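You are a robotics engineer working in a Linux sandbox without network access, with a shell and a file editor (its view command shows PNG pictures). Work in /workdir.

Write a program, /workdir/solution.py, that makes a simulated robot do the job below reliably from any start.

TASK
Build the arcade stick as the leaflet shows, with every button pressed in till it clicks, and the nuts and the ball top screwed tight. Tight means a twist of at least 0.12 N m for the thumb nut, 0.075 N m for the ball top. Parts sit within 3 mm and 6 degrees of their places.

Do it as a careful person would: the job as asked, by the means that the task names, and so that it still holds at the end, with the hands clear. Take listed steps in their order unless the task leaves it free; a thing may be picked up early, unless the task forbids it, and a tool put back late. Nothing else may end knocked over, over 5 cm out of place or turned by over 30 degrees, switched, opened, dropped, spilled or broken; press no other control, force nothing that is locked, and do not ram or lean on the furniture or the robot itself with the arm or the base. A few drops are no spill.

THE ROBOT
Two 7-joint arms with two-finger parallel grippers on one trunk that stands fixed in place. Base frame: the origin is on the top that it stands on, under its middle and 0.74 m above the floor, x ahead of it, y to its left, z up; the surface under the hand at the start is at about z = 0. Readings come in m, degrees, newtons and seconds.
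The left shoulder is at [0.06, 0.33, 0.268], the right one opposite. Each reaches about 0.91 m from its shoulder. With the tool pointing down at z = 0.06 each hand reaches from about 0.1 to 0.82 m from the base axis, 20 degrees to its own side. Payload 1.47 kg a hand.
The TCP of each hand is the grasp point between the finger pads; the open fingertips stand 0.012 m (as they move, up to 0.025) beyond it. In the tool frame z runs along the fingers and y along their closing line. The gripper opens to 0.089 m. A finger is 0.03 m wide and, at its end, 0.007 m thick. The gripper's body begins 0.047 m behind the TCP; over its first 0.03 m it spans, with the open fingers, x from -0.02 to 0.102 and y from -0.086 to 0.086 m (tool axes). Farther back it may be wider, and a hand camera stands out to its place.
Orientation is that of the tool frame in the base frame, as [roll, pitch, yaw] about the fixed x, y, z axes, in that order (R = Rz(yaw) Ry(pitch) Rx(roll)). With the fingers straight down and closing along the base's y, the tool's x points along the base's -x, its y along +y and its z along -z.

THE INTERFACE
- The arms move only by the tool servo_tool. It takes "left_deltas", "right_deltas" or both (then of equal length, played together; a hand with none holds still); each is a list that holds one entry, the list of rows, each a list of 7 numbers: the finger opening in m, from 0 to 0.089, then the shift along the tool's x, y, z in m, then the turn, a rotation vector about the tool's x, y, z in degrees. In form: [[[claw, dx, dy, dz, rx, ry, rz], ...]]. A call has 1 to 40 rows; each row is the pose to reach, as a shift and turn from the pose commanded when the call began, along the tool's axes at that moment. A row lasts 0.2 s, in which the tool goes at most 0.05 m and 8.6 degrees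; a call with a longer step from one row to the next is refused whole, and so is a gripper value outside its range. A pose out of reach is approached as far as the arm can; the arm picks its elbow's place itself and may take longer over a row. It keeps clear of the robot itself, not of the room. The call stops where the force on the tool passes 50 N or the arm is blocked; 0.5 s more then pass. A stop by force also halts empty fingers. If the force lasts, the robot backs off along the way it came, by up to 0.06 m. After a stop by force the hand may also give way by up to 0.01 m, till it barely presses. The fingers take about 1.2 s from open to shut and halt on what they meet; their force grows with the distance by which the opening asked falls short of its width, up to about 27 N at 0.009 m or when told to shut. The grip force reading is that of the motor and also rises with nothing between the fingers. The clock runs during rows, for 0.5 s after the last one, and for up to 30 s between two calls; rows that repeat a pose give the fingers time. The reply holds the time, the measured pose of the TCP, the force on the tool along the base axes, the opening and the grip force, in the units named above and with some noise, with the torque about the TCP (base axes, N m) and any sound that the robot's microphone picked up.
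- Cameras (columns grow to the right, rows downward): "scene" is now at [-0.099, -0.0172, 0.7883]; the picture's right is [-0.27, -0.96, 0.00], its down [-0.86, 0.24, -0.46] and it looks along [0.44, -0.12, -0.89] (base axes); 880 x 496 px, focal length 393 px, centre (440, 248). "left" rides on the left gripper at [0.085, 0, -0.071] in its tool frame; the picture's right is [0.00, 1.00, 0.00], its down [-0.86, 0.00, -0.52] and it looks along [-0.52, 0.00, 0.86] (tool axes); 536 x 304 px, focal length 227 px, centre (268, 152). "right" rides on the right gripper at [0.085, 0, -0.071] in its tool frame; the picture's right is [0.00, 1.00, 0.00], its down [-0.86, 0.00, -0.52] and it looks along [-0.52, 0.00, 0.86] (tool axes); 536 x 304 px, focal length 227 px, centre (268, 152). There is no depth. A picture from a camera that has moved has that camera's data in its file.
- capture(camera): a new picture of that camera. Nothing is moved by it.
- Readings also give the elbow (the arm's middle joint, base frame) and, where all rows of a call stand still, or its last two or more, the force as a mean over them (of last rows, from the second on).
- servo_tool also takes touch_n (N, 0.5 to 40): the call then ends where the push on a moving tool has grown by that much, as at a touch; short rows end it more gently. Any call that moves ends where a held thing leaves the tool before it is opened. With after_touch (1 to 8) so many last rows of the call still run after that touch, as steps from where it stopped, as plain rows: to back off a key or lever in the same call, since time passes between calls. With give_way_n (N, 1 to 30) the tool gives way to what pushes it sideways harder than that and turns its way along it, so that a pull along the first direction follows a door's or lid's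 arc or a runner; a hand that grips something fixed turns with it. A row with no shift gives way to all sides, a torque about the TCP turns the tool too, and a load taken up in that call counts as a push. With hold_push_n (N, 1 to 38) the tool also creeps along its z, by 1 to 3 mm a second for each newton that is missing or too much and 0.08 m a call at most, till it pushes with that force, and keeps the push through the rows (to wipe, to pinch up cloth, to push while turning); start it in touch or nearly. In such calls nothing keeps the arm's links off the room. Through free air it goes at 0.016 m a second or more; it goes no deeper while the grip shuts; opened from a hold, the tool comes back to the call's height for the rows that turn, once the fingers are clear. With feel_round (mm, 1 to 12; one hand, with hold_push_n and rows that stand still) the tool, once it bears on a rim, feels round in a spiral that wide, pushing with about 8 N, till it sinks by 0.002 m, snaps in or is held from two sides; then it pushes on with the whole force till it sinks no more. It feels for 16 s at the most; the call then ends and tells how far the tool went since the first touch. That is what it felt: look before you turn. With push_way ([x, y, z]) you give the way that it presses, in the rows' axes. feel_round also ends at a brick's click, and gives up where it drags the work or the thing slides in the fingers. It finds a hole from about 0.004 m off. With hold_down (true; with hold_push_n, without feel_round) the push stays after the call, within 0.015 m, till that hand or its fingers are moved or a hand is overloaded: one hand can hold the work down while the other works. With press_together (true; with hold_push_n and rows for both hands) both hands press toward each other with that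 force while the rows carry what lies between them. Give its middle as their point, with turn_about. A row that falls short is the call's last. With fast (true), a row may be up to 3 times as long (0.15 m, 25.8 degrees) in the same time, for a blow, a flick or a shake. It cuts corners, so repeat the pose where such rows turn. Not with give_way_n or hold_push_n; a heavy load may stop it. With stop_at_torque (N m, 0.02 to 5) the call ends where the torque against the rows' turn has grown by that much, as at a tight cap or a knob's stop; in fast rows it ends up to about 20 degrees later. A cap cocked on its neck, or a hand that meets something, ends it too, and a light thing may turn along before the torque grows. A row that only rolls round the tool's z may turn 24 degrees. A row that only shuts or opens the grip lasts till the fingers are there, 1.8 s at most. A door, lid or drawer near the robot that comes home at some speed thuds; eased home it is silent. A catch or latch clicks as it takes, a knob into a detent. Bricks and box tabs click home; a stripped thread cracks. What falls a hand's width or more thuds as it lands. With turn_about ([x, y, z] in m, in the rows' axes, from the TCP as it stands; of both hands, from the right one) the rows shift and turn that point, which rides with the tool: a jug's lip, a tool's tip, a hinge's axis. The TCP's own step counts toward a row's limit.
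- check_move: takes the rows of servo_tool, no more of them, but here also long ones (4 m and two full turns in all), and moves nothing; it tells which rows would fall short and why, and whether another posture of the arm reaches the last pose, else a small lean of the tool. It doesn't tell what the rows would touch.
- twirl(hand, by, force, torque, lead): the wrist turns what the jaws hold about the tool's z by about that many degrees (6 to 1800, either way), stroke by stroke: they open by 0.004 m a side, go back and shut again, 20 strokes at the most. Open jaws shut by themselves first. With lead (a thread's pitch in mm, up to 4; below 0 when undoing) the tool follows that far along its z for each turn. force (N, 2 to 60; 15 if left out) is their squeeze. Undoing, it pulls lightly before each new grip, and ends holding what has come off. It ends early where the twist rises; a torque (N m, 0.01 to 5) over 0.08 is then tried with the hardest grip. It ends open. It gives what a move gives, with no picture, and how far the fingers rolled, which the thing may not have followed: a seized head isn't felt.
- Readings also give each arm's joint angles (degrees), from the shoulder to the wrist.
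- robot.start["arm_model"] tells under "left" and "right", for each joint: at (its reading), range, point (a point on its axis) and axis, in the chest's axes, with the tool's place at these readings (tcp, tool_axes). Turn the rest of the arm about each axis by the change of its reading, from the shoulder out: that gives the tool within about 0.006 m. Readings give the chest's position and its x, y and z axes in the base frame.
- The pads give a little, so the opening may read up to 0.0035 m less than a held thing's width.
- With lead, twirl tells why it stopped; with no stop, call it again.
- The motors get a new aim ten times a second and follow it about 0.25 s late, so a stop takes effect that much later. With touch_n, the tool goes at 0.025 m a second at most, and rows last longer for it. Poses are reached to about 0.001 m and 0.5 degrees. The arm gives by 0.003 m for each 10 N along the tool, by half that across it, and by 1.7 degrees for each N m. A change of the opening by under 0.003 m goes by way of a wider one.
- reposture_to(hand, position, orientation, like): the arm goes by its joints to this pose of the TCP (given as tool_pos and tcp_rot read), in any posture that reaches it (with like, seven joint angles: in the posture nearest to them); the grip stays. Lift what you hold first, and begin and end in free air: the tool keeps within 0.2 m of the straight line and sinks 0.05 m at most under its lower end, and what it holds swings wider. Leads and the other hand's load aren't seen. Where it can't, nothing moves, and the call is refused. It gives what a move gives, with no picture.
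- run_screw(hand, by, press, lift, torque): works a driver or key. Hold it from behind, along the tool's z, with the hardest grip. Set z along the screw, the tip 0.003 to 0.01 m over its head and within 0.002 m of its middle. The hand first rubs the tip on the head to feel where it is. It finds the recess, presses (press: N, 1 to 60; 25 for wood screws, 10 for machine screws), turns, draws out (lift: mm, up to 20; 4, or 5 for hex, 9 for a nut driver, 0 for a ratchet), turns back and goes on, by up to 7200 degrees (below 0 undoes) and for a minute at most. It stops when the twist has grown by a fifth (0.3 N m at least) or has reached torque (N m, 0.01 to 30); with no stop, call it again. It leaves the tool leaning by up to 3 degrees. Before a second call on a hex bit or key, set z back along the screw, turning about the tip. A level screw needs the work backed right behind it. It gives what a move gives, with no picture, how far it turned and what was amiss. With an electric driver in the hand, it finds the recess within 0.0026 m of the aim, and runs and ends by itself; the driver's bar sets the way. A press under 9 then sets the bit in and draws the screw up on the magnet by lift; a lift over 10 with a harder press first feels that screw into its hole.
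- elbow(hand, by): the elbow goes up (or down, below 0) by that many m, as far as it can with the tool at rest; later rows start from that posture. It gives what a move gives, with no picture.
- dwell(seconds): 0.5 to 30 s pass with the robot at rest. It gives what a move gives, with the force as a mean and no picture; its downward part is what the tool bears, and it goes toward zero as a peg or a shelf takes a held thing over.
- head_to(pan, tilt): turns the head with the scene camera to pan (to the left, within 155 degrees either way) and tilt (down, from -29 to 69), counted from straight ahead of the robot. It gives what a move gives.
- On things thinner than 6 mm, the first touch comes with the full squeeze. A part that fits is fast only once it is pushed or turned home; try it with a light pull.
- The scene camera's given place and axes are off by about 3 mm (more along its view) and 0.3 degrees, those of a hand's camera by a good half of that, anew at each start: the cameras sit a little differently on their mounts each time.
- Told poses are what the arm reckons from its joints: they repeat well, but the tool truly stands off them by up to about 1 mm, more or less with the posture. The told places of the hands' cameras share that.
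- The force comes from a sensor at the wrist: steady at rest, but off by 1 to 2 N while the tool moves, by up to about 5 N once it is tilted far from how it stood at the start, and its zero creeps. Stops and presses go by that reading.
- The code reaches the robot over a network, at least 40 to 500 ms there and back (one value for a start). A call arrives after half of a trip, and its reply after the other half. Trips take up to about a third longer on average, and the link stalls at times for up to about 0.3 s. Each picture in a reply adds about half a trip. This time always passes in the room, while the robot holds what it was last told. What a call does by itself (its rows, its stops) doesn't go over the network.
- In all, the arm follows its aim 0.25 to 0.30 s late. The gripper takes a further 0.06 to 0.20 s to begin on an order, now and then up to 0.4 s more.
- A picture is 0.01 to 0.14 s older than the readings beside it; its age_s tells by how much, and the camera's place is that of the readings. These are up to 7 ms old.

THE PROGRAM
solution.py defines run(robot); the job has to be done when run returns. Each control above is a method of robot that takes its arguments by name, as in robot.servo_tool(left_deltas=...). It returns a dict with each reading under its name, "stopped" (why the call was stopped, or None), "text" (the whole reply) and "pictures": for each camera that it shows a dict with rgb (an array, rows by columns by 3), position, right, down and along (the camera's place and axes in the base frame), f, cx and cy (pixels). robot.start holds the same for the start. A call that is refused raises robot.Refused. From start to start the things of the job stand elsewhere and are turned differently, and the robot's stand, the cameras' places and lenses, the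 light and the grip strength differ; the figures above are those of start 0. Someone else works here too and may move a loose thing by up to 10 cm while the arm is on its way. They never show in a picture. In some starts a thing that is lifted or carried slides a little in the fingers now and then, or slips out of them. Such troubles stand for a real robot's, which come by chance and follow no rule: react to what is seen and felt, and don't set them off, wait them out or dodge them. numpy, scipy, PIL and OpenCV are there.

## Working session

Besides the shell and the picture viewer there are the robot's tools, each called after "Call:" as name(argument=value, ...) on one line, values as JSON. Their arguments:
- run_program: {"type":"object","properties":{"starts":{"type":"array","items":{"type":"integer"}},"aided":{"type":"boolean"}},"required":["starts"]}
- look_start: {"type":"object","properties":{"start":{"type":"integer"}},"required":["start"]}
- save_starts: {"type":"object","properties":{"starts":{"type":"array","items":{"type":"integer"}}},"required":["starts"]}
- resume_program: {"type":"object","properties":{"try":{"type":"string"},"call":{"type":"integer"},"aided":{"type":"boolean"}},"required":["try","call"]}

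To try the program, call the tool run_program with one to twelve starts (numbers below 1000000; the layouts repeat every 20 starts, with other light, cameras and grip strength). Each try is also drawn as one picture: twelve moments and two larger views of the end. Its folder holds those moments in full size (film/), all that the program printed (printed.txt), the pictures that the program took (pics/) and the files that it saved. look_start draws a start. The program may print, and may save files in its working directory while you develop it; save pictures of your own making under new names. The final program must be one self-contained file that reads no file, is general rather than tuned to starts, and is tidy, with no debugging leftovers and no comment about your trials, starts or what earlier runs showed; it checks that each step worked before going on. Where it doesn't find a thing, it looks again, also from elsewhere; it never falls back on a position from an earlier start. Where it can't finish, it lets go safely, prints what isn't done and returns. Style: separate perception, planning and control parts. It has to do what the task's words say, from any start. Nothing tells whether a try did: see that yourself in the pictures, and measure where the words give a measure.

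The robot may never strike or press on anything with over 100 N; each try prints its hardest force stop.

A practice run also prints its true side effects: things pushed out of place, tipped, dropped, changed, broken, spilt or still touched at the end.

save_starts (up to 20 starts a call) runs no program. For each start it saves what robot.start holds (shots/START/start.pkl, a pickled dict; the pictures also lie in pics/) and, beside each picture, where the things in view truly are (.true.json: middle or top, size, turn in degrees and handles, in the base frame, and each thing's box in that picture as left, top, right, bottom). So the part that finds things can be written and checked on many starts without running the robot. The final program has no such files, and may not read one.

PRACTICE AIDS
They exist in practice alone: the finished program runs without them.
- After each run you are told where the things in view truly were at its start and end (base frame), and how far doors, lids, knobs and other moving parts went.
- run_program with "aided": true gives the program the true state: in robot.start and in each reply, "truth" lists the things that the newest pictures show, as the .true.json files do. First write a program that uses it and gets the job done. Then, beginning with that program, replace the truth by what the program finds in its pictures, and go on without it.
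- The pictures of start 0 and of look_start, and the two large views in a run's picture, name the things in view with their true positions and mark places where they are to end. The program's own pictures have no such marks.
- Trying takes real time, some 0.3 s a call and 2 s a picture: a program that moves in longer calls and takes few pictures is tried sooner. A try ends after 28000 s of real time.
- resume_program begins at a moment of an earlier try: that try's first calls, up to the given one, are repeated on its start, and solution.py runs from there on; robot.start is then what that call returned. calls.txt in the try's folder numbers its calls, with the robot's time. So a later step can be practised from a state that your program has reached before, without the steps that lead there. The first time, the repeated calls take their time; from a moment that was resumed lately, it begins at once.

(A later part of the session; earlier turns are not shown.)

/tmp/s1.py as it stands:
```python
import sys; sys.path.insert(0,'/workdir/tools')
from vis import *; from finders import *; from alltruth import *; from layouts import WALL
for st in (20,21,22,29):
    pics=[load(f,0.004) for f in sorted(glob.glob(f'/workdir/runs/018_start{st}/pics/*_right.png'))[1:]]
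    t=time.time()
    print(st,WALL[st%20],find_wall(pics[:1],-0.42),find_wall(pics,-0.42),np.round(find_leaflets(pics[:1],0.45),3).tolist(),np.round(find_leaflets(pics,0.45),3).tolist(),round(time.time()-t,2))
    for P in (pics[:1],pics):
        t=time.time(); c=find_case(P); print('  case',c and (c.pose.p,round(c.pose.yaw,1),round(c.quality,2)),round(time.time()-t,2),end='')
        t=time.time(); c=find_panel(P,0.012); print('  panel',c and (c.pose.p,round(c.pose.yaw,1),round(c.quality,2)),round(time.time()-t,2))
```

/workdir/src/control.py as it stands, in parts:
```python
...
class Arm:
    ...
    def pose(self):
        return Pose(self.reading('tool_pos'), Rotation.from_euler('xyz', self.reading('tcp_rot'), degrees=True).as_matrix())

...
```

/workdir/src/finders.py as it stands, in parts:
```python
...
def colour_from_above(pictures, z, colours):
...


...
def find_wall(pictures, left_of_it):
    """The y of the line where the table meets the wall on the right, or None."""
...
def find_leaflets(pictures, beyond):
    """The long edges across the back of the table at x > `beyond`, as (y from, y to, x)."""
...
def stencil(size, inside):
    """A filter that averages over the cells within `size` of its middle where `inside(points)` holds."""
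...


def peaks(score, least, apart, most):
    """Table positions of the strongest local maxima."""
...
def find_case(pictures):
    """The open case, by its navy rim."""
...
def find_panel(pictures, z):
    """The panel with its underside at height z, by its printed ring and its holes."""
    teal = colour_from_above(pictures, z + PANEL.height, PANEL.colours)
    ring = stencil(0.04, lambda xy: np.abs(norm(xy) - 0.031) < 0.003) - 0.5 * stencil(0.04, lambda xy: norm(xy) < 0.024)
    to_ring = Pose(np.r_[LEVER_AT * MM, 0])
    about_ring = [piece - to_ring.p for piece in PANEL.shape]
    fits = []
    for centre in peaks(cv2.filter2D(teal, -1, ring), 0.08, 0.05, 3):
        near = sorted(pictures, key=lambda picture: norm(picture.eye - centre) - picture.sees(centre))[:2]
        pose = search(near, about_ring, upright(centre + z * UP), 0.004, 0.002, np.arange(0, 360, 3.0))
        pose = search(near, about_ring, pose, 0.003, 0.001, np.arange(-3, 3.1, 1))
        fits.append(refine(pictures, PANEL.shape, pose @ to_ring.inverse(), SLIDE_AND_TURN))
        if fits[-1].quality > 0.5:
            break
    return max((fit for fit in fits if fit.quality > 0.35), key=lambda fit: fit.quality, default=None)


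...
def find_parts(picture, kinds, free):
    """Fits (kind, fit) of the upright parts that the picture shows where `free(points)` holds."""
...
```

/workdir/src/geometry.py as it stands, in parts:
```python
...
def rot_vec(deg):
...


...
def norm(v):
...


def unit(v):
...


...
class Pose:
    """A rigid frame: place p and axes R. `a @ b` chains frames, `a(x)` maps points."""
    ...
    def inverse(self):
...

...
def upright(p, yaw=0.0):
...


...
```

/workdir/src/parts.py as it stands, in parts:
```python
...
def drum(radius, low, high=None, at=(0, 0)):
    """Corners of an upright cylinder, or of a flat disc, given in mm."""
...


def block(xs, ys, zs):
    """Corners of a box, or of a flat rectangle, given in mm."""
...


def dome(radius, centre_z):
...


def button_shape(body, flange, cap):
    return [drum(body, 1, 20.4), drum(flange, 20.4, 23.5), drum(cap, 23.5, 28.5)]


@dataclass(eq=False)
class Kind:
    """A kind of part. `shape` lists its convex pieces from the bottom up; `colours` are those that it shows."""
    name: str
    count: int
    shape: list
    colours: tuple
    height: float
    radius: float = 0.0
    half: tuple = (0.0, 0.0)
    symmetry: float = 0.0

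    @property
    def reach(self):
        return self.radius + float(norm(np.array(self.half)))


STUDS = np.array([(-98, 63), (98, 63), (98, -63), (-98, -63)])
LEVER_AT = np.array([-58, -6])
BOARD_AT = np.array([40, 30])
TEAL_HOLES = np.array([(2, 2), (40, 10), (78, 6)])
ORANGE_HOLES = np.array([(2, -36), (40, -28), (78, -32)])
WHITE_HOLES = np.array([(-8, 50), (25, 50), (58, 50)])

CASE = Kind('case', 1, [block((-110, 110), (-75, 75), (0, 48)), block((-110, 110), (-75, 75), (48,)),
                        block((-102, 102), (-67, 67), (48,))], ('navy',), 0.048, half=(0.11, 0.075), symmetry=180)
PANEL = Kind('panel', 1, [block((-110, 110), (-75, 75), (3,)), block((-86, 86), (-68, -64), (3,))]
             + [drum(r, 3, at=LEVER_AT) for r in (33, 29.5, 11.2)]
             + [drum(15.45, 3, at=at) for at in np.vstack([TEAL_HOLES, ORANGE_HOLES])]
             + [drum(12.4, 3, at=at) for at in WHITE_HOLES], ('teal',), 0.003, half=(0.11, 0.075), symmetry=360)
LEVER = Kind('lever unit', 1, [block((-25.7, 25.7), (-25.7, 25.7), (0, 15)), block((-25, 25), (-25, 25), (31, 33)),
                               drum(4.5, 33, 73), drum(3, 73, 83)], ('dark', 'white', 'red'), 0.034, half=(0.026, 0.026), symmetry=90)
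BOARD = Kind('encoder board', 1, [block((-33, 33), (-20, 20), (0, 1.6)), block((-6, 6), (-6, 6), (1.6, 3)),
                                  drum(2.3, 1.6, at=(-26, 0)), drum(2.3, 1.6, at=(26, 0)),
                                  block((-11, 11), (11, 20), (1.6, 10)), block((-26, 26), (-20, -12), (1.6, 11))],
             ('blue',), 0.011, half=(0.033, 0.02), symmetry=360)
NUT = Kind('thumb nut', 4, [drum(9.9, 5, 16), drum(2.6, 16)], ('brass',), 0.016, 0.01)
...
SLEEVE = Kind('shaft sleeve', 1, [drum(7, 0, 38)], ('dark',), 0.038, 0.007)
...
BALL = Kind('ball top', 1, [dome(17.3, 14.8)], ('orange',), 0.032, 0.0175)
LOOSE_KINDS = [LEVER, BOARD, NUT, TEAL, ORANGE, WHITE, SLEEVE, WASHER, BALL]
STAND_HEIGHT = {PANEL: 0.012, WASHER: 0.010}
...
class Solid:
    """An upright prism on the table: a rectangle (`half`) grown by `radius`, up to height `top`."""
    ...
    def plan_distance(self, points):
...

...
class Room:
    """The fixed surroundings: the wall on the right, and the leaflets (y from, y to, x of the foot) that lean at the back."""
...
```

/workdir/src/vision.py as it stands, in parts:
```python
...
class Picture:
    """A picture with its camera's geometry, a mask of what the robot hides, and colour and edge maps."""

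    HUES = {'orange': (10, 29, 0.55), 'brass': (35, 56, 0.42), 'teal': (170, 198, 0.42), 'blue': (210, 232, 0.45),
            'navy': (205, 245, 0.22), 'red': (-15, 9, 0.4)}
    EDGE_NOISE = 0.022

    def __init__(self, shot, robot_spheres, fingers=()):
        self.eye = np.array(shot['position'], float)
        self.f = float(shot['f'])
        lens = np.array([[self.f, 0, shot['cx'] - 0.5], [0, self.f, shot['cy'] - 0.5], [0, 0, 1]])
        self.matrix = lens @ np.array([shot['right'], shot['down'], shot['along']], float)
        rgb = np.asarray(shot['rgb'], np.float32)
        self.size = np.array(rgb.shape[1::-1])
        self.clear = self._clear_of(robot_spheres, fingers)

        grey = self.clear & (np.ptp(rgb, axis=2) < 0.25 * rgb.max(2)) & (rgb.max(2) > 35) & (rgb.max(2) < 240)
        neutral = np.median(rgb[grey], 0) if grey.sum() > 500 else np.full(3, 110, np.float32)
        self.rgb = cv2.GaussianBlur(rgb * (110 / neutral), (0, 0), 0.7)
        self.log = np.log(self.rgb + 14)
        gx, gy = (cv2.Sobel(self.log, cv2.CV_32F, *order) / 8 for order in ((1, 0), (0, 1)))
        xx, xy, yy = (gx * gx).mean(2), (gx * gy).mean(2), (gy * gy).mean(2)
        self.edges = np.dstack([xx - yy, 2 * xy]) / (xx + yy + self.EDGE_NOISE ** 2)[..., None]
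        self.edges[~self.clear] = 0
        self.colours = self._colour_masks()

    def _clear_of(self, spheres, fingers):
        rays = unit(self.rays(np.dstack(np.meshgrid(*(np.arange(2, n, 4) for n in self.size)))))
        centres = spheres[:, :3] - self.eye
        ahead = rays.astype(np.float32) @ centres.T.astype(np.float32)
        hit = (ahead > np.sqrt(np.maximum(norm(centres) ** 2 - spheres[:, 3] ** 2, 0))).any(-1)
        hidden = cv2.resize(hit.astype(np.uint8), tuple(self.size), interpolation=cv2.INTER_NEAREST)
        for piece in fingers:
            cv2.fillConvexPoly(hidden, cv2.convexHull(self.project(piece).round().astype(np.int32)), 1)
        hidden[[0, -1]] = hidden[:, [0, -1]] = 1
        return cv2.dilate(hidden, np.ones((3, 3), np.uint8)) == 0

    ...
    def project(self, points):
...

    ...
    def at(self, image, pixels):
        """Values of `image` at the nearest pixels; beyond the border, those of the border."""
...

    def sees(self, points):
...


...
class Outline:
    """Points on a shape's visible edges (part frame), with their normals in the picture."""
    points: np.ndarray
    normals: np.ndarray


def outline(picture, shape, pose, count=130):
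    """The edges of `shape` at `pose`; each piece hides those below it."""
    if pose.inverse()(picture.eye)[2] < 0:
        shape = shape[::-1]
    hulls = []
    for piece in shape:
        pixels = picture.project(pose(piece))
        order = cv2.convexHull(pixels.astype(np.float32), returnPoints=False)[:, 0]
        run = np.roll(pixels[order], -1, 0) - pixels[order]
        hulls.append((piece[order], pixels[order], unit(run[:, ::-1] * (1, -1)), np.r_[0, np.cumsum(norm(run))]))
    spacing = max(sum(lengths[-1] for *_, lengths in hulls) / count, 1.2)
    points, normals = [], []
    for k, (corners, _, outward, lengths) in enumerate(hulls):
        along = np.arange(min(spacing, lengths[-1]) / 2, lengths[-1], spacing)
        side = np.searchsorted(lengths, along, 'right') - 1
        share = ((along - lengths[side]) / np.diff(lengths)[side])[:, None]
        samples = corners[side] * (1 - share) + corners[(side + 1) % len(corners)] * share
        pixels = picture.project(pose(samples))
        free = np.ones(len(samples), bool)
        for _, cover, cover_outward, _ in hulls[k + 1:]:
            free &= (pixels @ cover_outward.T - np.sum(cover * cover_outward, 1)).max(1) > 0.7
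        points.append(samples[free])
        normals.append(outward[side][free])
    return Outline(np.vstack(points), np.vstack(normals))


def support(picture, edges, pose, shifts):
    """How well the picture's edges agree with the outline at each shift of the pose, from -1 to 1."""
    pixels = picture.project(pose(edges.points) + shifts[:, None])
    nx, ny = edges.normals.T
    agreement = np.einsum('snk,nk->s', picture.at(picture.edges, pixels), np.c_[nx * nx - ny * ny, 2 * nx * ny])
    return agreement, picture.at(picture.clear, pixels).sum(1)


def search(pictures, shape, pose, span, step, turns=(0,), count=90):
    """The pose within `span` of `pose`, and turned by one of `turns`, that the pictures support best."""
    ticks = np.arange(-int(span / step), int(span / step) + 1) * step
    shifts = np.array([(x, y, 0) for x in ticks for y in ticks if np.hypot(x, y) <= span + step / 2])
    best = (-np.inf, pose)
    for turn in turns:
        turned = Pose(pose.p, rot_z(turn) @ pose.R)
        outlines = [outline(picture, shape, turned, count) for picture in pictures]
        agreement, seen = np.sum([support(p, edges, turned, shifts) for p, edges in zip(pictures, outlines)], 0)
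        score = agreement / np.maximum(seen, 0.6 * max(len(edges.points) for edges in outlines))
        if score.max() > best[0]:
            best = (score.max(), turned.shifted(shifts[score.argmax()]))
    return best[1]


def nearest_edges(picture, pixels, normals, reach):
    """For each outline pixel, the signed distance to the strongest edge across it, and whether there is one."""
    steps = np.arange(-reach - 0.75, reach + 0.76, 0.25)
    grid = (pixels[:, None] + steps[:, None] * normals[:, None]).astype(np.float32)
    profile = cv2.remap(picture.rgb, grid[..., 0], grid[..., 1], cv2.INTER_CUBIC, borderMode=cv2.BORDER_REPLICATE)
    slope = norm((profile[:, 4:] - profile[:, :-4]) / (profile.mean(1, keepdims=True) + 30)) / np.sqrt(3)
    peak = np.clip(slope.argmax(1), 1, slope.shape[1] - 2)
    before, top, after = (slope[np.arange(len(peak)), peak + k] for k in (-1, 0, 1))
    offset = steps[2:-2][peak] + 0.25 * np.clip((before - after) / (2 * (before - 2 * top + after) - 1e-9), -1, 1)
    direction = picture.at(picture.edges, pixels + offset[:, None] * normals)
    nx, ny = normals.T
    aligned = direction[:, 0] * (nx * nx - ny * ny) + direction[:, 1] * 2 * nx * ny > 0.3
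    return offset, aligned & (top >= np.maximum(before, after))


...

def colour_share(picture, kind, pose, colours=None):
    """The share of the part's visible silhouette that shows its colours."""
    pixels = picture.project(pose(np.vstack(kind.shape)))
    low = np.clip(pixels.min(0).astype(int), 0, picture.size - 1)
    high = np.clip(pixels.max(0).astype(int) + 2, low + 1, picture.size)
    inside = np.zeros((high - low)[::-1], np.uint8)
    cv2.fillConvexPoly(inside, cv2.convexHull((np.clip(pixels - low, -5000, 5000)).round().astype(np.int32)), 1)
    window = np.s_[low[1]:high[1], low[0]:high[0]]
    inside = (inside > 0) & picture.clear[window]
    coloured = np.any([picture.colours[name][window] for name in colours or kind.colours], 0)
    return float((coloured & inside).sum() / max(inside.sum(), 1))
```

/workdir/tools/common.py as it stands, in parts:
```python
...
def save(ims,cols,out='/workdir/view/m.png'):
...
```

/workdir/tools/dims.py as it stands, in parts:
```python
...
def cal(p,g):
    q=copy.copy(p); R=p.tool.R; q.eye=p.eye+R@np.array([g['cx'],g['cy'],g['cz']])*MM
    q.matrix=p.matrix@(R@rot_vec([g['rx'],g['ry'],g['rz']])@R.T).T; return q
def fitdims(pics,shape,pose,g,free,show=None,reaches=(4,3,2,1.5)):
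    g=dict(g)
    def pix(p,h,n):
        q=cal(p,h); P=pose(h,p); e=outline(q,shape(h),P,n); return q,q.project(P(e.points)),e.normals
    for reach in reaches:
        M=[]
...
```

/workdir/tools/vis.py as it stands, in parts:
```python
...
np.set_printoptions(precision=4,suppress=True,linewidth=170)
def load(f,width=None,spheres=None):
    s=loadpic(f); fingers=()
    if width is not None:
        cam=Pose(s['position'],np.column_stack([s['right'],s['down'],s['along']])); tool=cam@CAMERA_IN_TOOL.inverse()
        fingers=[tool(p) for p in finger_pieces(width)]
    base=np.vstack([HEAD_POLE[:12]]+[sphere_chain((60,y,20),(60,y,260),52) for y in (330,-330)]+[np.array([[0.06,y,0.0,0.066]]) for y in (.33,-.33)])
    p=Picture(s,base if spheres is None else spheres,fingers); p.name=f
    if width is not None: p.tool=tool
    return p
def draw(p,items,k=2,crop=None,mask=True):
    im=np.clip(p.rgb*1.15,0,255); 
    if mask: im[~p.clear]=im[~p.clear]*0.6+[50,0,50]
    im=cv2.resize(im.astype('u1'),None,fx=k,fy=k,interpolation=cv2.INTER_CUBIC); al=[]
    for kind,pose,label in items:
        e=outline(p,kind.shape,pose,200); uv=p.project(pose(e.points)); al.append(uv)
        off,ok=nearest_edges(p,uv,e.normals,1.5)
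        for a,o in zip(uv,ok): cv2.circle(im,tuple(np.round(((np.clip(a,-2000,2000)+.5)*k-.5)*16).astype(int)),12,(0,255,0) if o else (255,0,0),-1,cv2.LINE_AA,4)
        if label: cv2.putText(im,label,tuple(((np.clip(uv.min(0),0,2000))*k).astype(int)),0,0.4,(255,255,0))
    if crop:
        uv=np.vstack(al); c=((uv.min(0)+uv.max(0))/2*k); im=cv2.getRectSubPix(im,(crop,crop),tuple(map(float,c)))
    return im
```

```bash
cd /workdir && cat > /tmp/s2.py <<'EOF'
import sys; sys.path.insert(0,'/workdir/tools')
from vis import *; from finders import *
pics=[load(f,0.004) for f in sorted(glob.glob(f'/workdir/runs/018_start20/pics/*_right.png'))[1:]]
teal = colour_from_above(pics, 0.015, PANEL.colours); navy=colour_from_above(pics, 0.048, CASE.colours)
ring = stencil(0.04, lambda xy: np.abs(norm(xy) - 0.031) < 0.003) - 0.5 * stencil(0.04, lambda xy: norm(xy) < 0.024)
sc=cv2.filter2D(teal,-1,ring); print(peaks(sc,0.02,0.05,3),sc.max())
C=upright([0.2644,-0.0812,0],-90); Pn=upright([0.283,0.131,0.012],3)
ims=[draw(pics[k],[(CASE,C,''),(PANEL,Pn,'')],1.4) for k in (0,2,5,6)]
save(ims,2)
p=pics[6]; uv=p.project(Pn(drum(31.2,3,at=LEVER_AT))); print(p.at(cv2.cvtColor(p.rgb,cv2.COLOR_RGB2HSV),uv)[::6].round(2))
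EOF
python3 /tmp/s2.py
```

```text
[array([ 0.1875, -0.32  ,  0.    ]), array([ 0.25, -0.32,  0.  ]), array([ 0.2875, -0.265 ,  0.    ])] 0.17326637
[[164.1    0.08 217.08]
 [ 61.11   0.03 228.21]
 [182.29   0.27 172.07]
 [183.64   0.29 172.45]
 [169.1    0.09 211.77]
 [159.02   0.06 214.38]
 [182.55   0.27 161.67]
 [182.03   0.24 168.88]]
```

View /workdir/view/m.png

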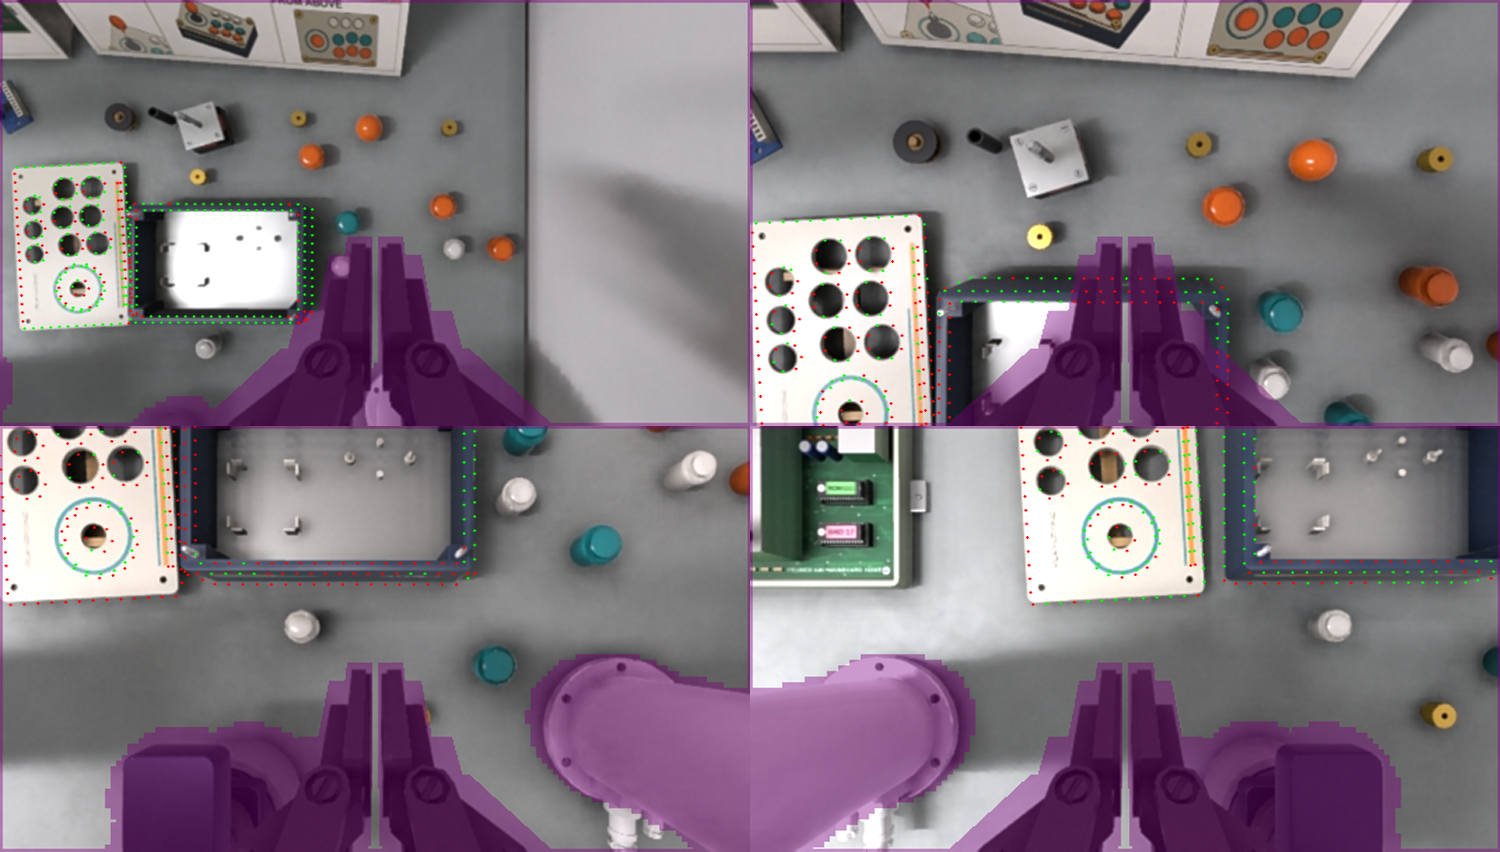

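```bash
cd /workdir && python3 - <<'EOF'
s=open('src/parts.py').read()
s=s.replace('''def button_shape(body, flange, cap):
    return [drum(body, 1, 20.4), drum(flange, 20.4, 23.5), drum(cap, 23.5, 28.5)]
''','''def slab(half_x, half_y, corner, low, high=None):
    """Corners of a box, or of a flat rectangle, with rounded upright edges, given in mm."""
    return np.vstack([drum(corner, low, high, (sx * (half_x - corner), sy * (half_y - corner)))[::4]
                      for sx in (1, -1) for sy in (1, -1)])


@dataclass
class Shape:
    """Convex `pieces` from the bottom up, and `sunk` ones that show only through the last of them."""
    pieces: list
    sunk: tuple = ()

    def placed(self, pose):
        return Shape([pose(piece) for piece in self.pieces], tuple(pose(piece) for piece in self.sunk))


def button_shape(body, flange, cap):
    return Shape([drum(body, 1, 20.4), drum(flange, 20.4, 23.5), drum(cap, 23.5, 28.5)])
''')
a=s.index('@dataclass(eq=False)'); b=s.index('LOOSE_KINDS')
s=s[:a]+'''@dataclass(eq=False)
class Kind:
    """A kind of part: how many there are, its look and its size. A `symmetry` of 0 means that it is round."""
    name: str
    count: int
    shape: Shape
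    colours: tuple
    height: float
    radius: float = 0.0
    half: tuple = (0.0, 0.0)
    symmetry: float = 0.0

    @property
    def reach(self):
        return self.radius + float(norm(np.array(self.half)))


STUDS = np.array([(-98, 63), (98, 63), (98, -63), (-98, -63)])
LEVER_AT = np.array([-58, -6])
BOARD_AT = np.array([40, 30])
TEAL_HOLES = np.array([(2, 2), (40, 10), (78, 6)])
ORANGE_HOLES = np.array([(2, -36), (40, -28), (78, -32)])
WHITE_HOLES = np.array([(-8, 50), (25, 50), (58, 50)])

PANEL_PRINT = [slab(110, 75, 6, 3), block((-86, 86), (-68, -64), (3,)), drum(33, 3, at=LEVER_AT), drum(29.5, 3, at=LEVER_AT)]
PANEL_HOLES = [drum(radius, 3, at=at) for radius, holes in
               ((11.2, [LEVER_AT]), (15.45, TEAL_HOLES), (15.45, ORANGE_HOLES), (12.4, WHITE_HOLES)) for at in holes]

CASE = Kind('case', 1, Shape([slab(110, 75, 6, 0, 48), slab(102, 67, 12, 48)], (slab(102, 67, 12, 8),)),
            ('navy',), 0.048, half=(0.11, 0.075), symmetry=360)
PANEL = Kind('panel', 1, Shape(PANEL_PRINT + PANEL_HOLES), ('pale teal',), 0.003, half=(0.11, 0.075), symmetry=360)
LEVER = Kind('lever unit', 1, Shape([block((-25.7, 25.7), (-25.7, 25.7), (0, 15)), block((-25, 25), (-25, 25), (31, 33)),
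                                     drum(4.5, 33, 73), drum(3, 73, 83)]),
             ('dark', 'white', 'red'), 0.034, half=(0.026, 0.026), symmetry=90)
BOARD = Kind('encoder board', 1, Shape([block((-33, 33), (-20, 20), (0, 1.6)), block((-6, 6), (-6, 6), (1.6, 3)),
                                        drum(2.3, 1.6, at=(-26, 0)), drum(2.3, 1.6, at=(26, 0)),
                                        block((-11, 11), (11, 20), (1.6, 10)), block((-26, 26), (-20, -12), (1.6, 11))]),
             ('blue',), 0.011, half=(0.033, 0.02), symmetry=360)
NUT = Kind('thumb nut', 4, Shape([drum(9.9, 5, 16), drum(2.6, 16)]), ('brass',), 0.016, 0.01)
TEAL = Kind('teal button', 3, button_shape(14.3, 16.3, 11.3), ('teal',), 0.029, 0.0165)
ORANGE = Kind('orange button', 3, button_shape(14.3, 16.3, 11.3), ('orange',), 0.029, 0.0165)
WHITE = Kind('white button', 3, button_shape(11.5, 13.4, 9), ('white',), 0.029, 0.0135)
SLEEVE = Kind('shaft sleeve', 1, Shape([drum(7, 0, 38)]), ('dark',), 0.038, 0.007)
WASHER = Kind('dust washer', 1, Shape([drum(19, 0, 2.5), drum(7.3, 2.5)]), ('dark',), 0.003, 0.019)
BALL = Kind('ball top', 1, Shape([dome(17.3, 14.8)]), ('orange',), 0.032, 0.0175)
'''+s[b:]
open('src/parts.py','w').write(s)

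s=open('src/vision.py').read()
a=s.index('def outline('); b=s.index('def support(')
s=s[:a]+'''class Hull:
    """A convex piece's silhouette in a picture."""

    def __init__(self, picture, piece, pose):
        pixels = picture.project(pose(piece))
        order = cv2.convexHull(pixels.astype(np.float32), returnPoints=False)[:, 0]
        self.corners, self.pixels = piece[order], pixels[order]
        run = np.roll(self.pixels, -1, 0) - self.pixels
        self.outward = unit(run[:, ::-1] * (1, -1))
        self.lengths = np.r_[0, np.cumsum(norm(run))]

    def samples(self, spacing):
        along = np.arange(min(spacing, self.lengths[-1]) / 2, self.lengths[-1], spacing)
        side = np.searchsorted(self.lengths, along, 'right') - 1
        share = ((along - self.lengths[side]) / np.diff(self.lengths)[side])[:, None]
        return self.corners[side] * (1 - share) + np.roll(self.corners, -1, 0)[side] * share, self.outward[side]

    def distance(self, pixels):
        return (pixels @ self.outward.T - np.sum(self.pixels * self.outward, 1)).max(1)


def outline(picture, shape, pose, count=130):
    """The edges of `shape` at `pose`; each piece hides those behind it."""
    pieces = shape.pieces[::1 if pose.inverse()(picture.eye)[2] > 0 else -1]
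    hulls = [Hull(picture, piece, pose) for piece in (*pieces, *shape.sunk)]
    spacing = max(sum(hull.lengths[-1] for hull in hulls) / count, 1.2)
    points, normals = [], []
    for k, hull in enumerate(hulls):
        samples, outward = hull.samples(spacing)
        pixels = picture.project(pose(samples))
        free = np.ones(len(samples), bool)
        for cover in hulls[k + 1:len(pieces)]:
            free &= cover.distance(pixels) > 0.7
        if shape.sunk and k >= len(pieces) - 1:
            free &= hulls[-1 if k < len(pieces) else len(pieces) - 1].distance(pixels) < 0
        points.append(samples[free])
        normals.append(outward[free])
    return Outline(np.vstack(points), np.vstack(normals))


'''+s[b:]
s=s.replace("np.vstack(kind.shape)","np.vstack(kind.shape.pieces)").replace("'navy': (205, 245, 0.22),","'pale teal': (165, 205, 0.1), 'navy': (205, 245, 0.22),")
open('src/vision.py','w').write(s)
s=open('src/finders.py').read()
s=s.replace("about_ring = [piece - to_ring.p for piece in PANEL.shape]","about_ring = PANEL.shape.placed(to_ring.inverse())")
s=s.replace("""    ring = stencil(0.04, lambda xy: np.abs(norm(xy) - 0.031) < 0.003) - 0.5 * stencil(0.04, lambda xy: norm(xy) < 0.024)
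""","""    ring = sum(weight * stencil(0.046, lambda xy: np.abs(norm(xy) - radius) < 0.003)
               for radius, weight in ((0.021, -0.6), (0.031, 1), (0.041, -0.6)))
""").replace("0.08, 0.05, 3):","0.12, 0.05, 3):")
open('src/finders.py','w').write(s)
EOF
python3 /tmp/s1.py | grep case
```

```text
  case (array([ 0.2628, -0.0789,  0.    ]), -90.4, 0.69) 0.21  panel (array([0.2816, 0.1345, 0.012 ]), 2.8, 0.82) 0.28
  case (array([ 0.2665, -0.0809,  0.    ]), -90.2, 0.38) 0.38  panel (array([0.2831, 0.1343, 0.012 ]), 2.6, 0.56) 0.65
  case (array([ 0.2646, -0.1881,  0.    ]), -90.3, 0.7) 0.19  panel (array([0.1964, 0.0633, 0.012 ]), -19.1, 0.86) 0.27
  case (array([ 0.2656, -0.1718,  0.    ]), -89.7, 0.54) 0.41  panel (array([0.197 , 0.0623, 0.012 ]), -19.0, 0.78) 0.65
  case (array([ 0.2764, -0.378 ,  0.    ]), -90.4, 0.73) 0.2  panel None 0.27
  case (array([ 0.2671, -0.3794,  0.    ]), -90.0, 0.59) 0.4  panel (array([ 0.226 , -0.1445,  0.012 ]), 2.3, 0.54) 0.66
  case (array([ 0.2639, -0.38  ,  0.    ]), -90.0, 0.85) 0.2  panel (array([ 0.2234, -0.118 ,  0.012 ]), -26.4, 0.85) 0.27
  case (array([ 0.2645, -0.3806,  0.    ]), -90.0, 0.66) 0.41  panel (array([ 0.2239, -0.1194,  0.012 ]), -26.2, 0.71) 0.68
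```

```bash
cd /workdir && sed -i 's/np.clip(uv.min(0),0,2000)/np.clip(uv.min(0),0,2000)/' tools/vis.py && python3 - <<'EOF'
s=open('/workdir/tools/dims.py').read()
s=s.replace("q.matrix=p.matrix@(R@rot_vec([g['rx'],g['ry'],g['rz']])@R.T).T; return q","""q.matrix=p.matrix@(R@rot_vec([g['rx'],g['ry'],g['rz']])@R.T).T
    c=np.array([267.5,151.5]); k1=g.get('k1',0)/100; fs=g.get('fs',0)/100
    def project(X):
        n=(Picture.project(q,X)-c); return c+n*(1+fs+k1*np.minimum(np.sum(n*n,-1,keepdims=True)/q.f**2,2))
    q.project=project
    return q""")
open('/workdir/tools/dims.py','w').write(s)
EOF
cat > /tmp/d2.py <<'EOF'
import sys; sys.path.insert(0,'/workdir/tools')
from dims import *; from finders import *
ims=[]
for st,cy in ((20,-80.5),(22,-380),(21,-180)):
    pics=[load(f,0.004) for f in sorted(glob.glob(f'/workdir/runs/018_start{st}/pics/*_right.png'))[1:]]
    f=find_panel(pics,0.012); pics=[p for p in pics if p.sees(f.pose(PANEL_HOLES[0][:1]))[0] or p.sees(f.pose(PANEL_HOLES[2][:1]))[0]]
    up=lambda h,p:upright([h['x']*MM,h['y']*MM,h.get('z',0)*MM],h.get('yaw',0))
    g,i=fitdims(pics,lambda h:PANEL.shape,up,dict(G,x=f.pose.p[0]/MM,y=f.pose.p[1]/MM,z=12,yaw=f.pose.yaw,fs=0,k1=0),['x','y','yaw',*G,'fs','k1'],2,(3,2,1.5))
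    print(pics[0].f,len(pics))
    g.update(x=265,y=cy,z=0,yaw=-90,a=110,b=75,c=102,d=67,fl=8,h=48)
    g,i=fitdims(pics,lambda h:Shape([slab(h['a'],h['b'],6,0,h['h']),slab(h['c'],h['d'],12,h['h'])],(slab(h['c'],h['d'],12,h['fl']),)),up,g,['x','y','yaw','a','b','c','d','fl'],2,(3,2,1.5))
    ims+=[draw(cal(p,g),[(CASE,up(g,p),'')],2,500) for p in pics[:2]]
save(ims,3)
EOF
python3 /tmp/d2.py
```

```text
0.23 {'x': 285.49, 'y': 135.5, 'yaw': 2.79, 'cx': 1.17, 'cy': 1.12, 'cz': -2.38, 'rx': 0.67, 'ry': 0.22, 'rz': 0.71, 'fs': 2.68, 'k1': 0.83}
226.9 4
0.15 {'x': 266.34, 'y': -76.52, 'yaw': -90.53, 'a': 109.93, 'b': 73.91, 'c': 101.23, 'd': 66.47, 'fl': 9.62}
0.24 {'x': 224.32, 'y': -144.9, 'yaw': 2.43, 'cx': 0.42, 'cy': -0.28, 'cz': -3.85, 'rx': -0.07, 'ry': -0.02, 'rz': -0.13, 'fs': 0.61, 'k1': 0.07}
226.9 6
0.2 {'x': 265.28, 'y': -379.55, 'yaw': -89.97, 'a': 109.67, 'b': 74.79, 'c': 102.21, 'd': 67.35, 'fl': 7.79}
0.15 {'x': 196.41, 'y': 62.6, 'yaw': -18.94, 'cx': 0.89, 'cy': -0.14, 'cz': -0.34, 'rx': 0.01, 'ry': 0.03, 'rz': -0.16, 'fs': -0.05, 'k1': 0.11}
226.9 5
0.14 {'x': 265.26, 'y': -180.08, 'yaw': -89.98, 'a': 109.43, 'b': 74.47, 'c': 102.26, 'd': 67.05, 'fl': 7.5}
```

View /workdir/view/m.png

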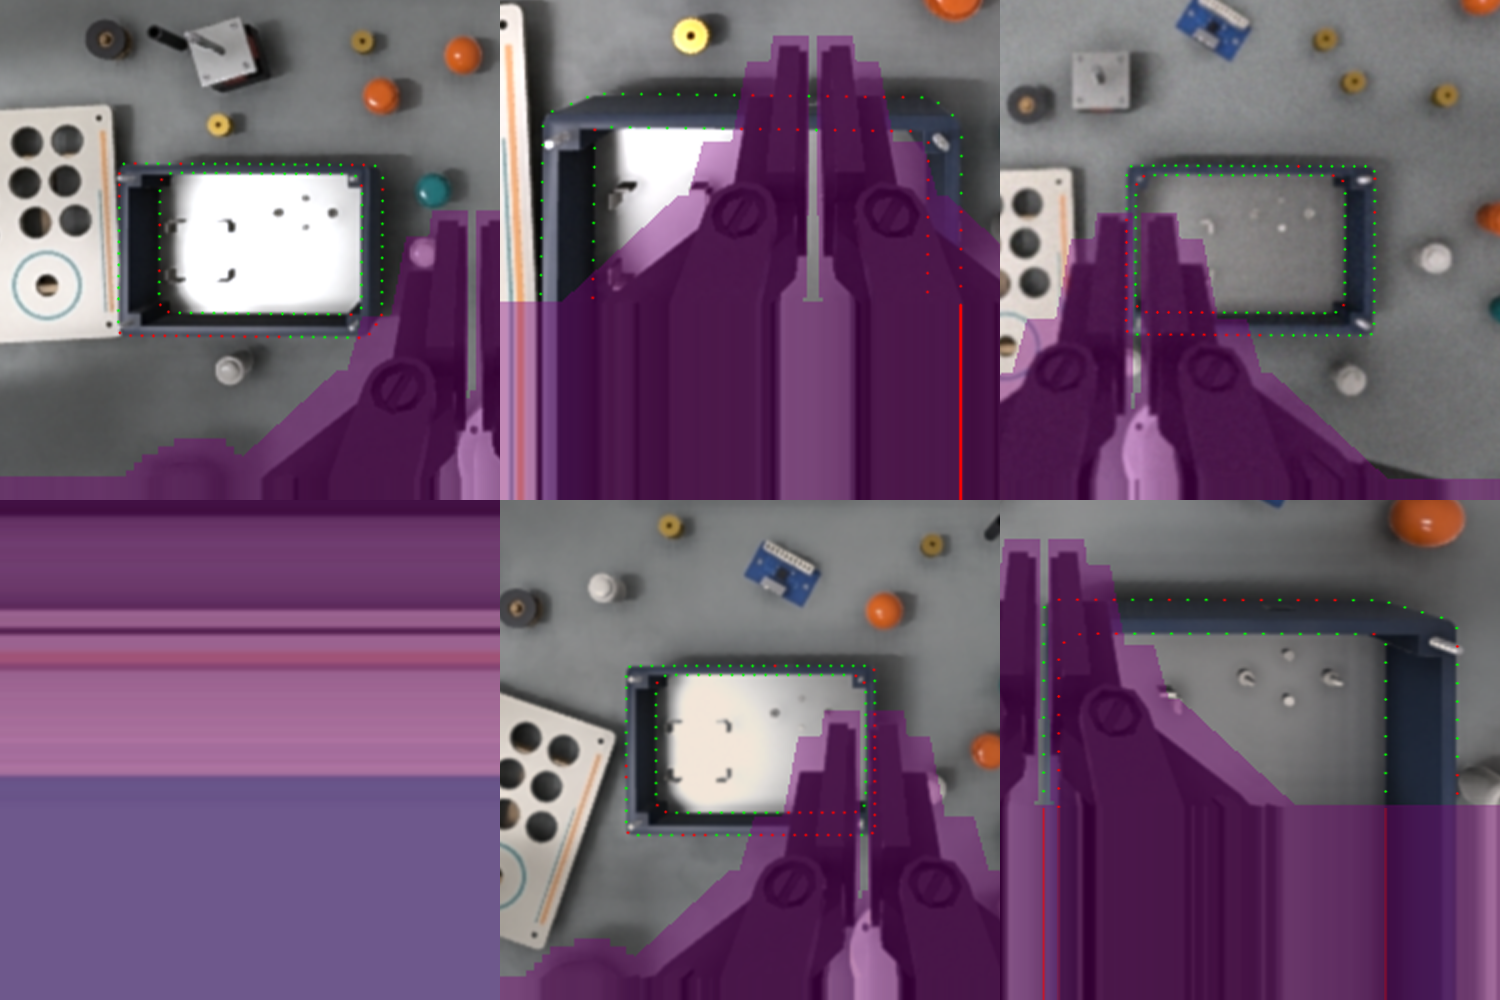

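```bash
cd /workdir && python3 - <<'EOF'
s=open('src/parts.py').read()
s=s.replace('''    """Convex `pieces` from the bottom up, and `sunk` ones that show only through the last of them."""
    pieces: list
    sunk: tuple = ()

    def placed(self, pose):
        return Shape([pose(piece) for piece in self.pieces], tuple(pose(piece) for piece in self.sunk))
''','''    """Convex `pieces` from the bottom up, and `sunk` ones that show only through the last of them.

    `shade` tells for the first pieces whether they are darker (1) or brighter (-1) than what surrounds them.
    """
    pieces: list
    shade: tuple = ()
    sunk: tuple = ()

    def placed(self, pose):
        return Shape([pose(piece) for piece in self.pieces], self.shade, tuple(pose(piece) for piece in self.sunk))
''')
s=s.replace('''def button_shape(body, flange, cap):
    return Shape([drum(body, 1, 20.4), drum(flange, 20.4, 23.5), drum(cap, 23.5, 28.5)])''','''def button_shape(body, flange, cap, shade=()):
    return Shape([drum(body, 1, 20.4), drum(flange, 20.4, 23.5), drum(cap, 23.5, 28.5)], shade)''')
s=s.replace("slab(102, 67, 12, 48)], (slab(102, 67, 12, 8),))","slab(102, 67, 12, 48)], (1, -1, -1), (slab(102, 67, 12, 8),))")
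s=s.replace("Shape(PANEL_PRINT + PANEL_HOLES)","Shape(PANEL_PRINT + PANEL_HOLES, PANEL_SHADE)").replace("PANEL_HOLES = [","PANEL_SHADE = (-1, 1, 1, -1)\nPANEL_HOLES = [")
s=s.replace("drum(4.5, 33, 73), drum(3, 73, 83)]),","drum(4.5, 33, 73), drum(3, 73, 83)], (1,)),")
s=s.replace("button_shape(11.5, 13.4, 9)","button_shape(11.5, 13.4, 9, (0, -1))").replace("Shape([drum(7, 0, 38)])","Shape([drum(7, 0, 38)], (1,))").replace("drum(7.3, 2.5)])","drum(7.3, 2.5)], (1,))").replace("drum(2.6, 16)])","drum(2.6, 16)], (0, 1))")
open('src/parts.py','w').write(s)

s=open('src/vision.py').read()
a=s.index("    def __init__(self, shot,"); b=s.index("        rgb = np.asarray(")
s=s[:a]+'''    def __init__(self, shot, correction, robot_spheres, fingers=()):
        self.told = Pose(shot['position'], np.column_stack([shot['right'], shot['down'], shot['along']]))
        self.lens = (float(shot['f']), shot['cx'] - 0.5, shot['cy'] - 0.5)
        self.correct(correction)
'''+s[b:]
s=s.replace('''    def _clear_of(self''','''    def correct(self, correction):
        """Sets the camera's geometry: the told one, shifted (mm), turned (degrees) and zoomed (percent)."""
        self.correction = np.array(correction, float)
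        camera = self.told @ Pose(self.correction[:3] * MM, rot_vec(self.correction[3:6]))
        f, cx, cy = self.lens
        self.eye, self.f = camera.p, f * (1 + self.correction[6] / 100)
        self.matrix = np.array([[self.f, 0, cx], [0, self.f, cy], [0, 0, 1]]) @ camera.R.T

    def _clear_of(self''')
s=s.replace('''        self.log = np.log(self.rgb + 14)
        gx, gy = (cv2.Sobel(self.log, cv2.CV_32F, *order) / 8 for order in ((1, 0), (0, 1)))
''','''        gx, gy = (cv2.Sobel(np.log(self.rgb + 14), cv2.CV_32F, *order) / 8 for order in ((1, 0), (0, 1)))
        self.brighter = np.dstack([gx.mean(2), gy.mean(2)])
''')
s=s.replace('''    """Points on a shape's visible edges (part frame), with their normals in the picture."""
    points: np.ndarray
    normals: np.ndarray
''','''    """Points on a shape's visible edges (part frame), with their normals in the picture and their pieces' shade."""
    points: np.ndarray
    normals: np.ndarray
    shade: np.ndarray

    def agreement(self, picture, pixels):
        """How well the picture's edges at `pixels` run along the outline, from -1 to 1."""
        nx, ny = self.normals.T
        aligned = np.sum(picture.at(picture.edges, pixels) * np.c_[nx * nx - ny * ny, 2 * nx * ny], -1)
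        if not self.shade.any():
            return aligned
        inverted = np.sum(picture.at(picture.brighter, pixels) * self.normals, -1) * self.shade < 0
        return np.where(inverted, np.minimum(aligned, 0), aligned)
''')
s=s.replace("    points, normals = [], []\n","    points, normals, shade = [], [], []\n").replace("""    return Outline(np.vstack(points), np.vstack(normals))""","""        shade.append(np.full(free.sum(), shape.shade[k] if k < len(shape.shade) else 0))
    return Outline(np.vstack(points), np.vstack(normals), np.concatenate(shade))""")
a=s.index("def support("); b=s.index("def search(")
s=s[:a]+'''def support(picture, edges, pose, shifts):
    """For each shift of the pose, the outline's summed agreement with the picture and the count of its visible points."""
    pixels = picture.project(pose(edges.points) + shifts[:, None])
    return edges.agreement(picture, pixels).sum(1), picture.at(picture.clear, pixels).sum(1)


'''+s[b:]
a=s.index("def nearest_edges("); b=s.index("def colour_share(")
s=s[:a]+'''def nearest_edges(picture, edges, pixels, reach):
    """For each outline pixel, the signed distance to the strongest edge across it, and whether there is one."""
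    steps = np.arange(-reach - 0.75, reach + 0.76, 0.25)
    grid = (pixels[:, None] + steps[:, None] * edges.normals[:, None]).astype(np.float32)
    profile = cv2.remap(picture.rgb, grid[..., 0], grid[..., 1], cv2.INTER_CUBIC, borderMode=cv2.BORDER_REPLICATE)
    rise = (profile[:, 4:] - profile[:, :-4]) / (profile.mean(1, keepdims=True) + 30)
    slope = norm(rise) * (rise.sum(2) * edges.shade[:, None] >= 0)
    peak = np.clip(slope.argmax(1), 1, slope.shape[1] - 2)
    before, top, after = (slope[np.arange(len(peak)), peak + k] for k in (-1, 0, 1))
    offset = steps[2:-2][peak] + 0.25 * np.clip((before - after) / (2 * (before - 2 * top + after) - 1e-9), -1, 1)
    aligned = edges.agreement(picture, pixels + offset[:, None] * edges.normals) > 0.3
    return offset, aligned & (top >= np.maximum(before, after))


@dataclass
class Fit:
    """A fitted pose; `quality` is the share of the visible outline that lies on edges, `seen` the share that is visible."""
    pose: Pose
    quality: float
    seen: float


SLIDE = (0, 1)
SLIDE_AND_TURN = (0, 1, 5)
LEVEL = (0, 1, 2, 5)
FREE = (0, 1, 2, 3, 4, 5)
CAMERA = (6, 7, 8, 9, 10, 11, 12)


def refine(pictures, shape, pose, freedoms, reaches=(2.5, 1.5, 1.5), count=200):
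    """Moves `pose` along its `freedoms` till the outline lies on the pictures' edges.

    The freedoms count x, y, z, the turns about them, and then the entries of the pictures' common correction.
    """
    def moved(values):
        change = np.zeros(13)
        change[list(freedoms)] = values
        if max(freedoms) in CAMERA:
            for picture in pictures:
                picture.correct(correction + change[6:])
        return Pose(pose.p + change[:3] * MM, rot_vec(change[3:6]) @ pose.R)

    def across(trial):
        return np.concatenate([np.sum(p.project(trial(e.points)) * e.normals, 1) for p, e in zip(pictures, outlines)])

    for reach in (*reaches, None):
        correction = pictures[0].correction
        outlines = [outline(picture, shape, pose, count) for picture in pictures]
        measured = [(*nearest_edges(p, e, p.project(pose(e.points)), reach or 1.5), p.sees(pose(e.points)))
                    for p, e in zip(pictures, outlines) if len(e.points)]
        if not measured:
            return Fit(pose, 0.0, 0.0)
        offset, found, visible = map(np.concatenate, zip(*measured))
        found &= visible
        if reach is None or found.sum() < 8:
            break
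        now = across(pose)
        slopes = np.column_stack([(across(moved(0.1 * axis)) - now) / 0.1 for axis in np.eye(len(freedoms))])[found]
        values = np.zeros(len(freedoms))
        for scale in (reach, reach / 2, reach / 4, reach / 4):
            weighted = slopes.T / (1 + ((slopes @ values - offset[found]) / scale) ** 2)
            values = np.linalg.solve(weighted @ slopes + 0.05 * np.eye(len(freedoms)), weighted @ offset[found])
        pose = moved(values)
    closeness = np.where(found, np.exp(-0.5 * (offset / 0.8) ** 2), 0)
    return Fit(pose, float(closeness.sum() / max(visible.sum(), 8)), float(visible.mean()))


'''+s[b:]
open('src/vision.py','w').write(s)
s=open('tools/vis.py').read()
s=s.replace("Picture(s,base","Picture(s,corr,base").replace("def load(f,width=None,spheres=None)","def load(f,width=None,spheres=None,corr=np.zeros(7))").replace("nearest_edges(p,uv,e.normals,1.5)","nearest_edges(p,e,uv,1.5)")
open('tools/vis.py','w').write(s)
EOF
python3 /tmp/s1.py | grep case
cat > /tmp/s3.py <<'EOF'
import sys; sys.path.insert(0,'/workdir/tools')
from vis import *; from finders import *; from alltruth import *; from layouts import WALL
import collections
rows=collections.defaultdict(list)
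for st in (20,21,22,29):
    pics=[load(f,0.004) for f in sorted(glob.glob(f'/workdir/runs/018_start{st}/pics/*_right.png'))[1:]]
    room=Room(find_wall(pics,-0.42),find_leaflets(pics,0.45)); c=find_case(pics).pose; pn=find_panel(pics,0.012).pose
    S=[Solid(c.p,0,0,CASE.half,c.yaw),Solid(pn.p,0,0,PANEL.half,pn.yaw)]
    free=lambda P:(room.distance(P*[1,1,0])>0.005)&(P[:,1]<c.p[1]+0.36)&(S[0].plan_distance(P)>0.003)&(S[1].plan_distance(P)>0.003)
    al=[]
    for k,p in enumerate(pics):
        t=time.time(); F=find_parts(p,LOOSE_KINDS,free); al+=[(kind,f,k) for kind,f in F]
    print(st,time.time()-t)
    for kind in LOOSE_KINDS:
        cl=[]
        for kk,f,k in al:
            if kk is not kind: continue
            for c_ in cl:
                if norm(c_[0].pose.p-f.pose.p)<0.012: c_.append(f); break
            else: cl.append([f])
        cl.sort(key=lambda c_:-max(f.quality for f in c_))
        print(' ',kind.name[:8],' | '.join('(%d,%d) '%tuple(c_[0].pose.p[:2]/MM)+','.join('%d/%d'%(f.quality*100,f.share*100) for f in sorted(c_,key=lambda f:-f.quality)[:3]) for c_ in cl[:kind.count+2]))
EOF
python3 /tmp/s3.py
```

```text
  case (array([ 0.2711, -0.0868,  0.    ]), -89.8, 0.62) 0.22  panel (array([0.2815, 0.1345, 0.012 ]), 2.8, 0.9) 0.31
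  case None 0.49  panel (array([0.283 , 0.1341, 0.012 ]), 2.8, 0.54) 0.71
  case (array([ 0.2736, -0.188 ,  0.    ]), -89.5, 0.62) 0.23  panel (array([0.1963, 0.0633, 0.012 ]), -19.1, 0.94) 0.33
  case (array([ 0.2657, -0.1799,  0.    ]), -89.8, 0.58) 0.56  panel (array([0.197 , 0.0623, 0.012 ]), -19.0, 0.81) 0.79
  case (array([ 0.2764, -0.378 ,  0.    ]), -90.3, 0.62) 0.23  panel None 0.31
  case (array([ 0.2671, -0.3795,  0.    ]), -90.0, 0.52) 0.54  panel (array([ 0.226 , -0.1445,  0.012 ]), 2.2, 0.54) 0.72
  case (array([ 0.2728, -0.3716,  0.    ]), -90.3, 0.61) 0.21  panel (array([ 0.2233, -0.118 ,  0.012 ]), -26.3, 0.91) 0.3
  case (array([ 0.2645, -0.3807,  0.    ]), -90.0, 0.57) 0.51  panel (array([ 0.2239, -0.1194,  0.012 ]), -26.2, 0.73) 0.72Traceback (most recent call last):
  File "/tmp/s3.py", line 7, in <module>
    room=Room(find_wall(pics,-0.42),find_leaflets(pics,0.45)); c=find_case(pics).pose; pn=find_panel(pics,0.012).pose
                                                                 ^^^^^^^^^^^^^^^^^^^^
AttributeError: 'NoneType' object has no attribute 'pose'
```

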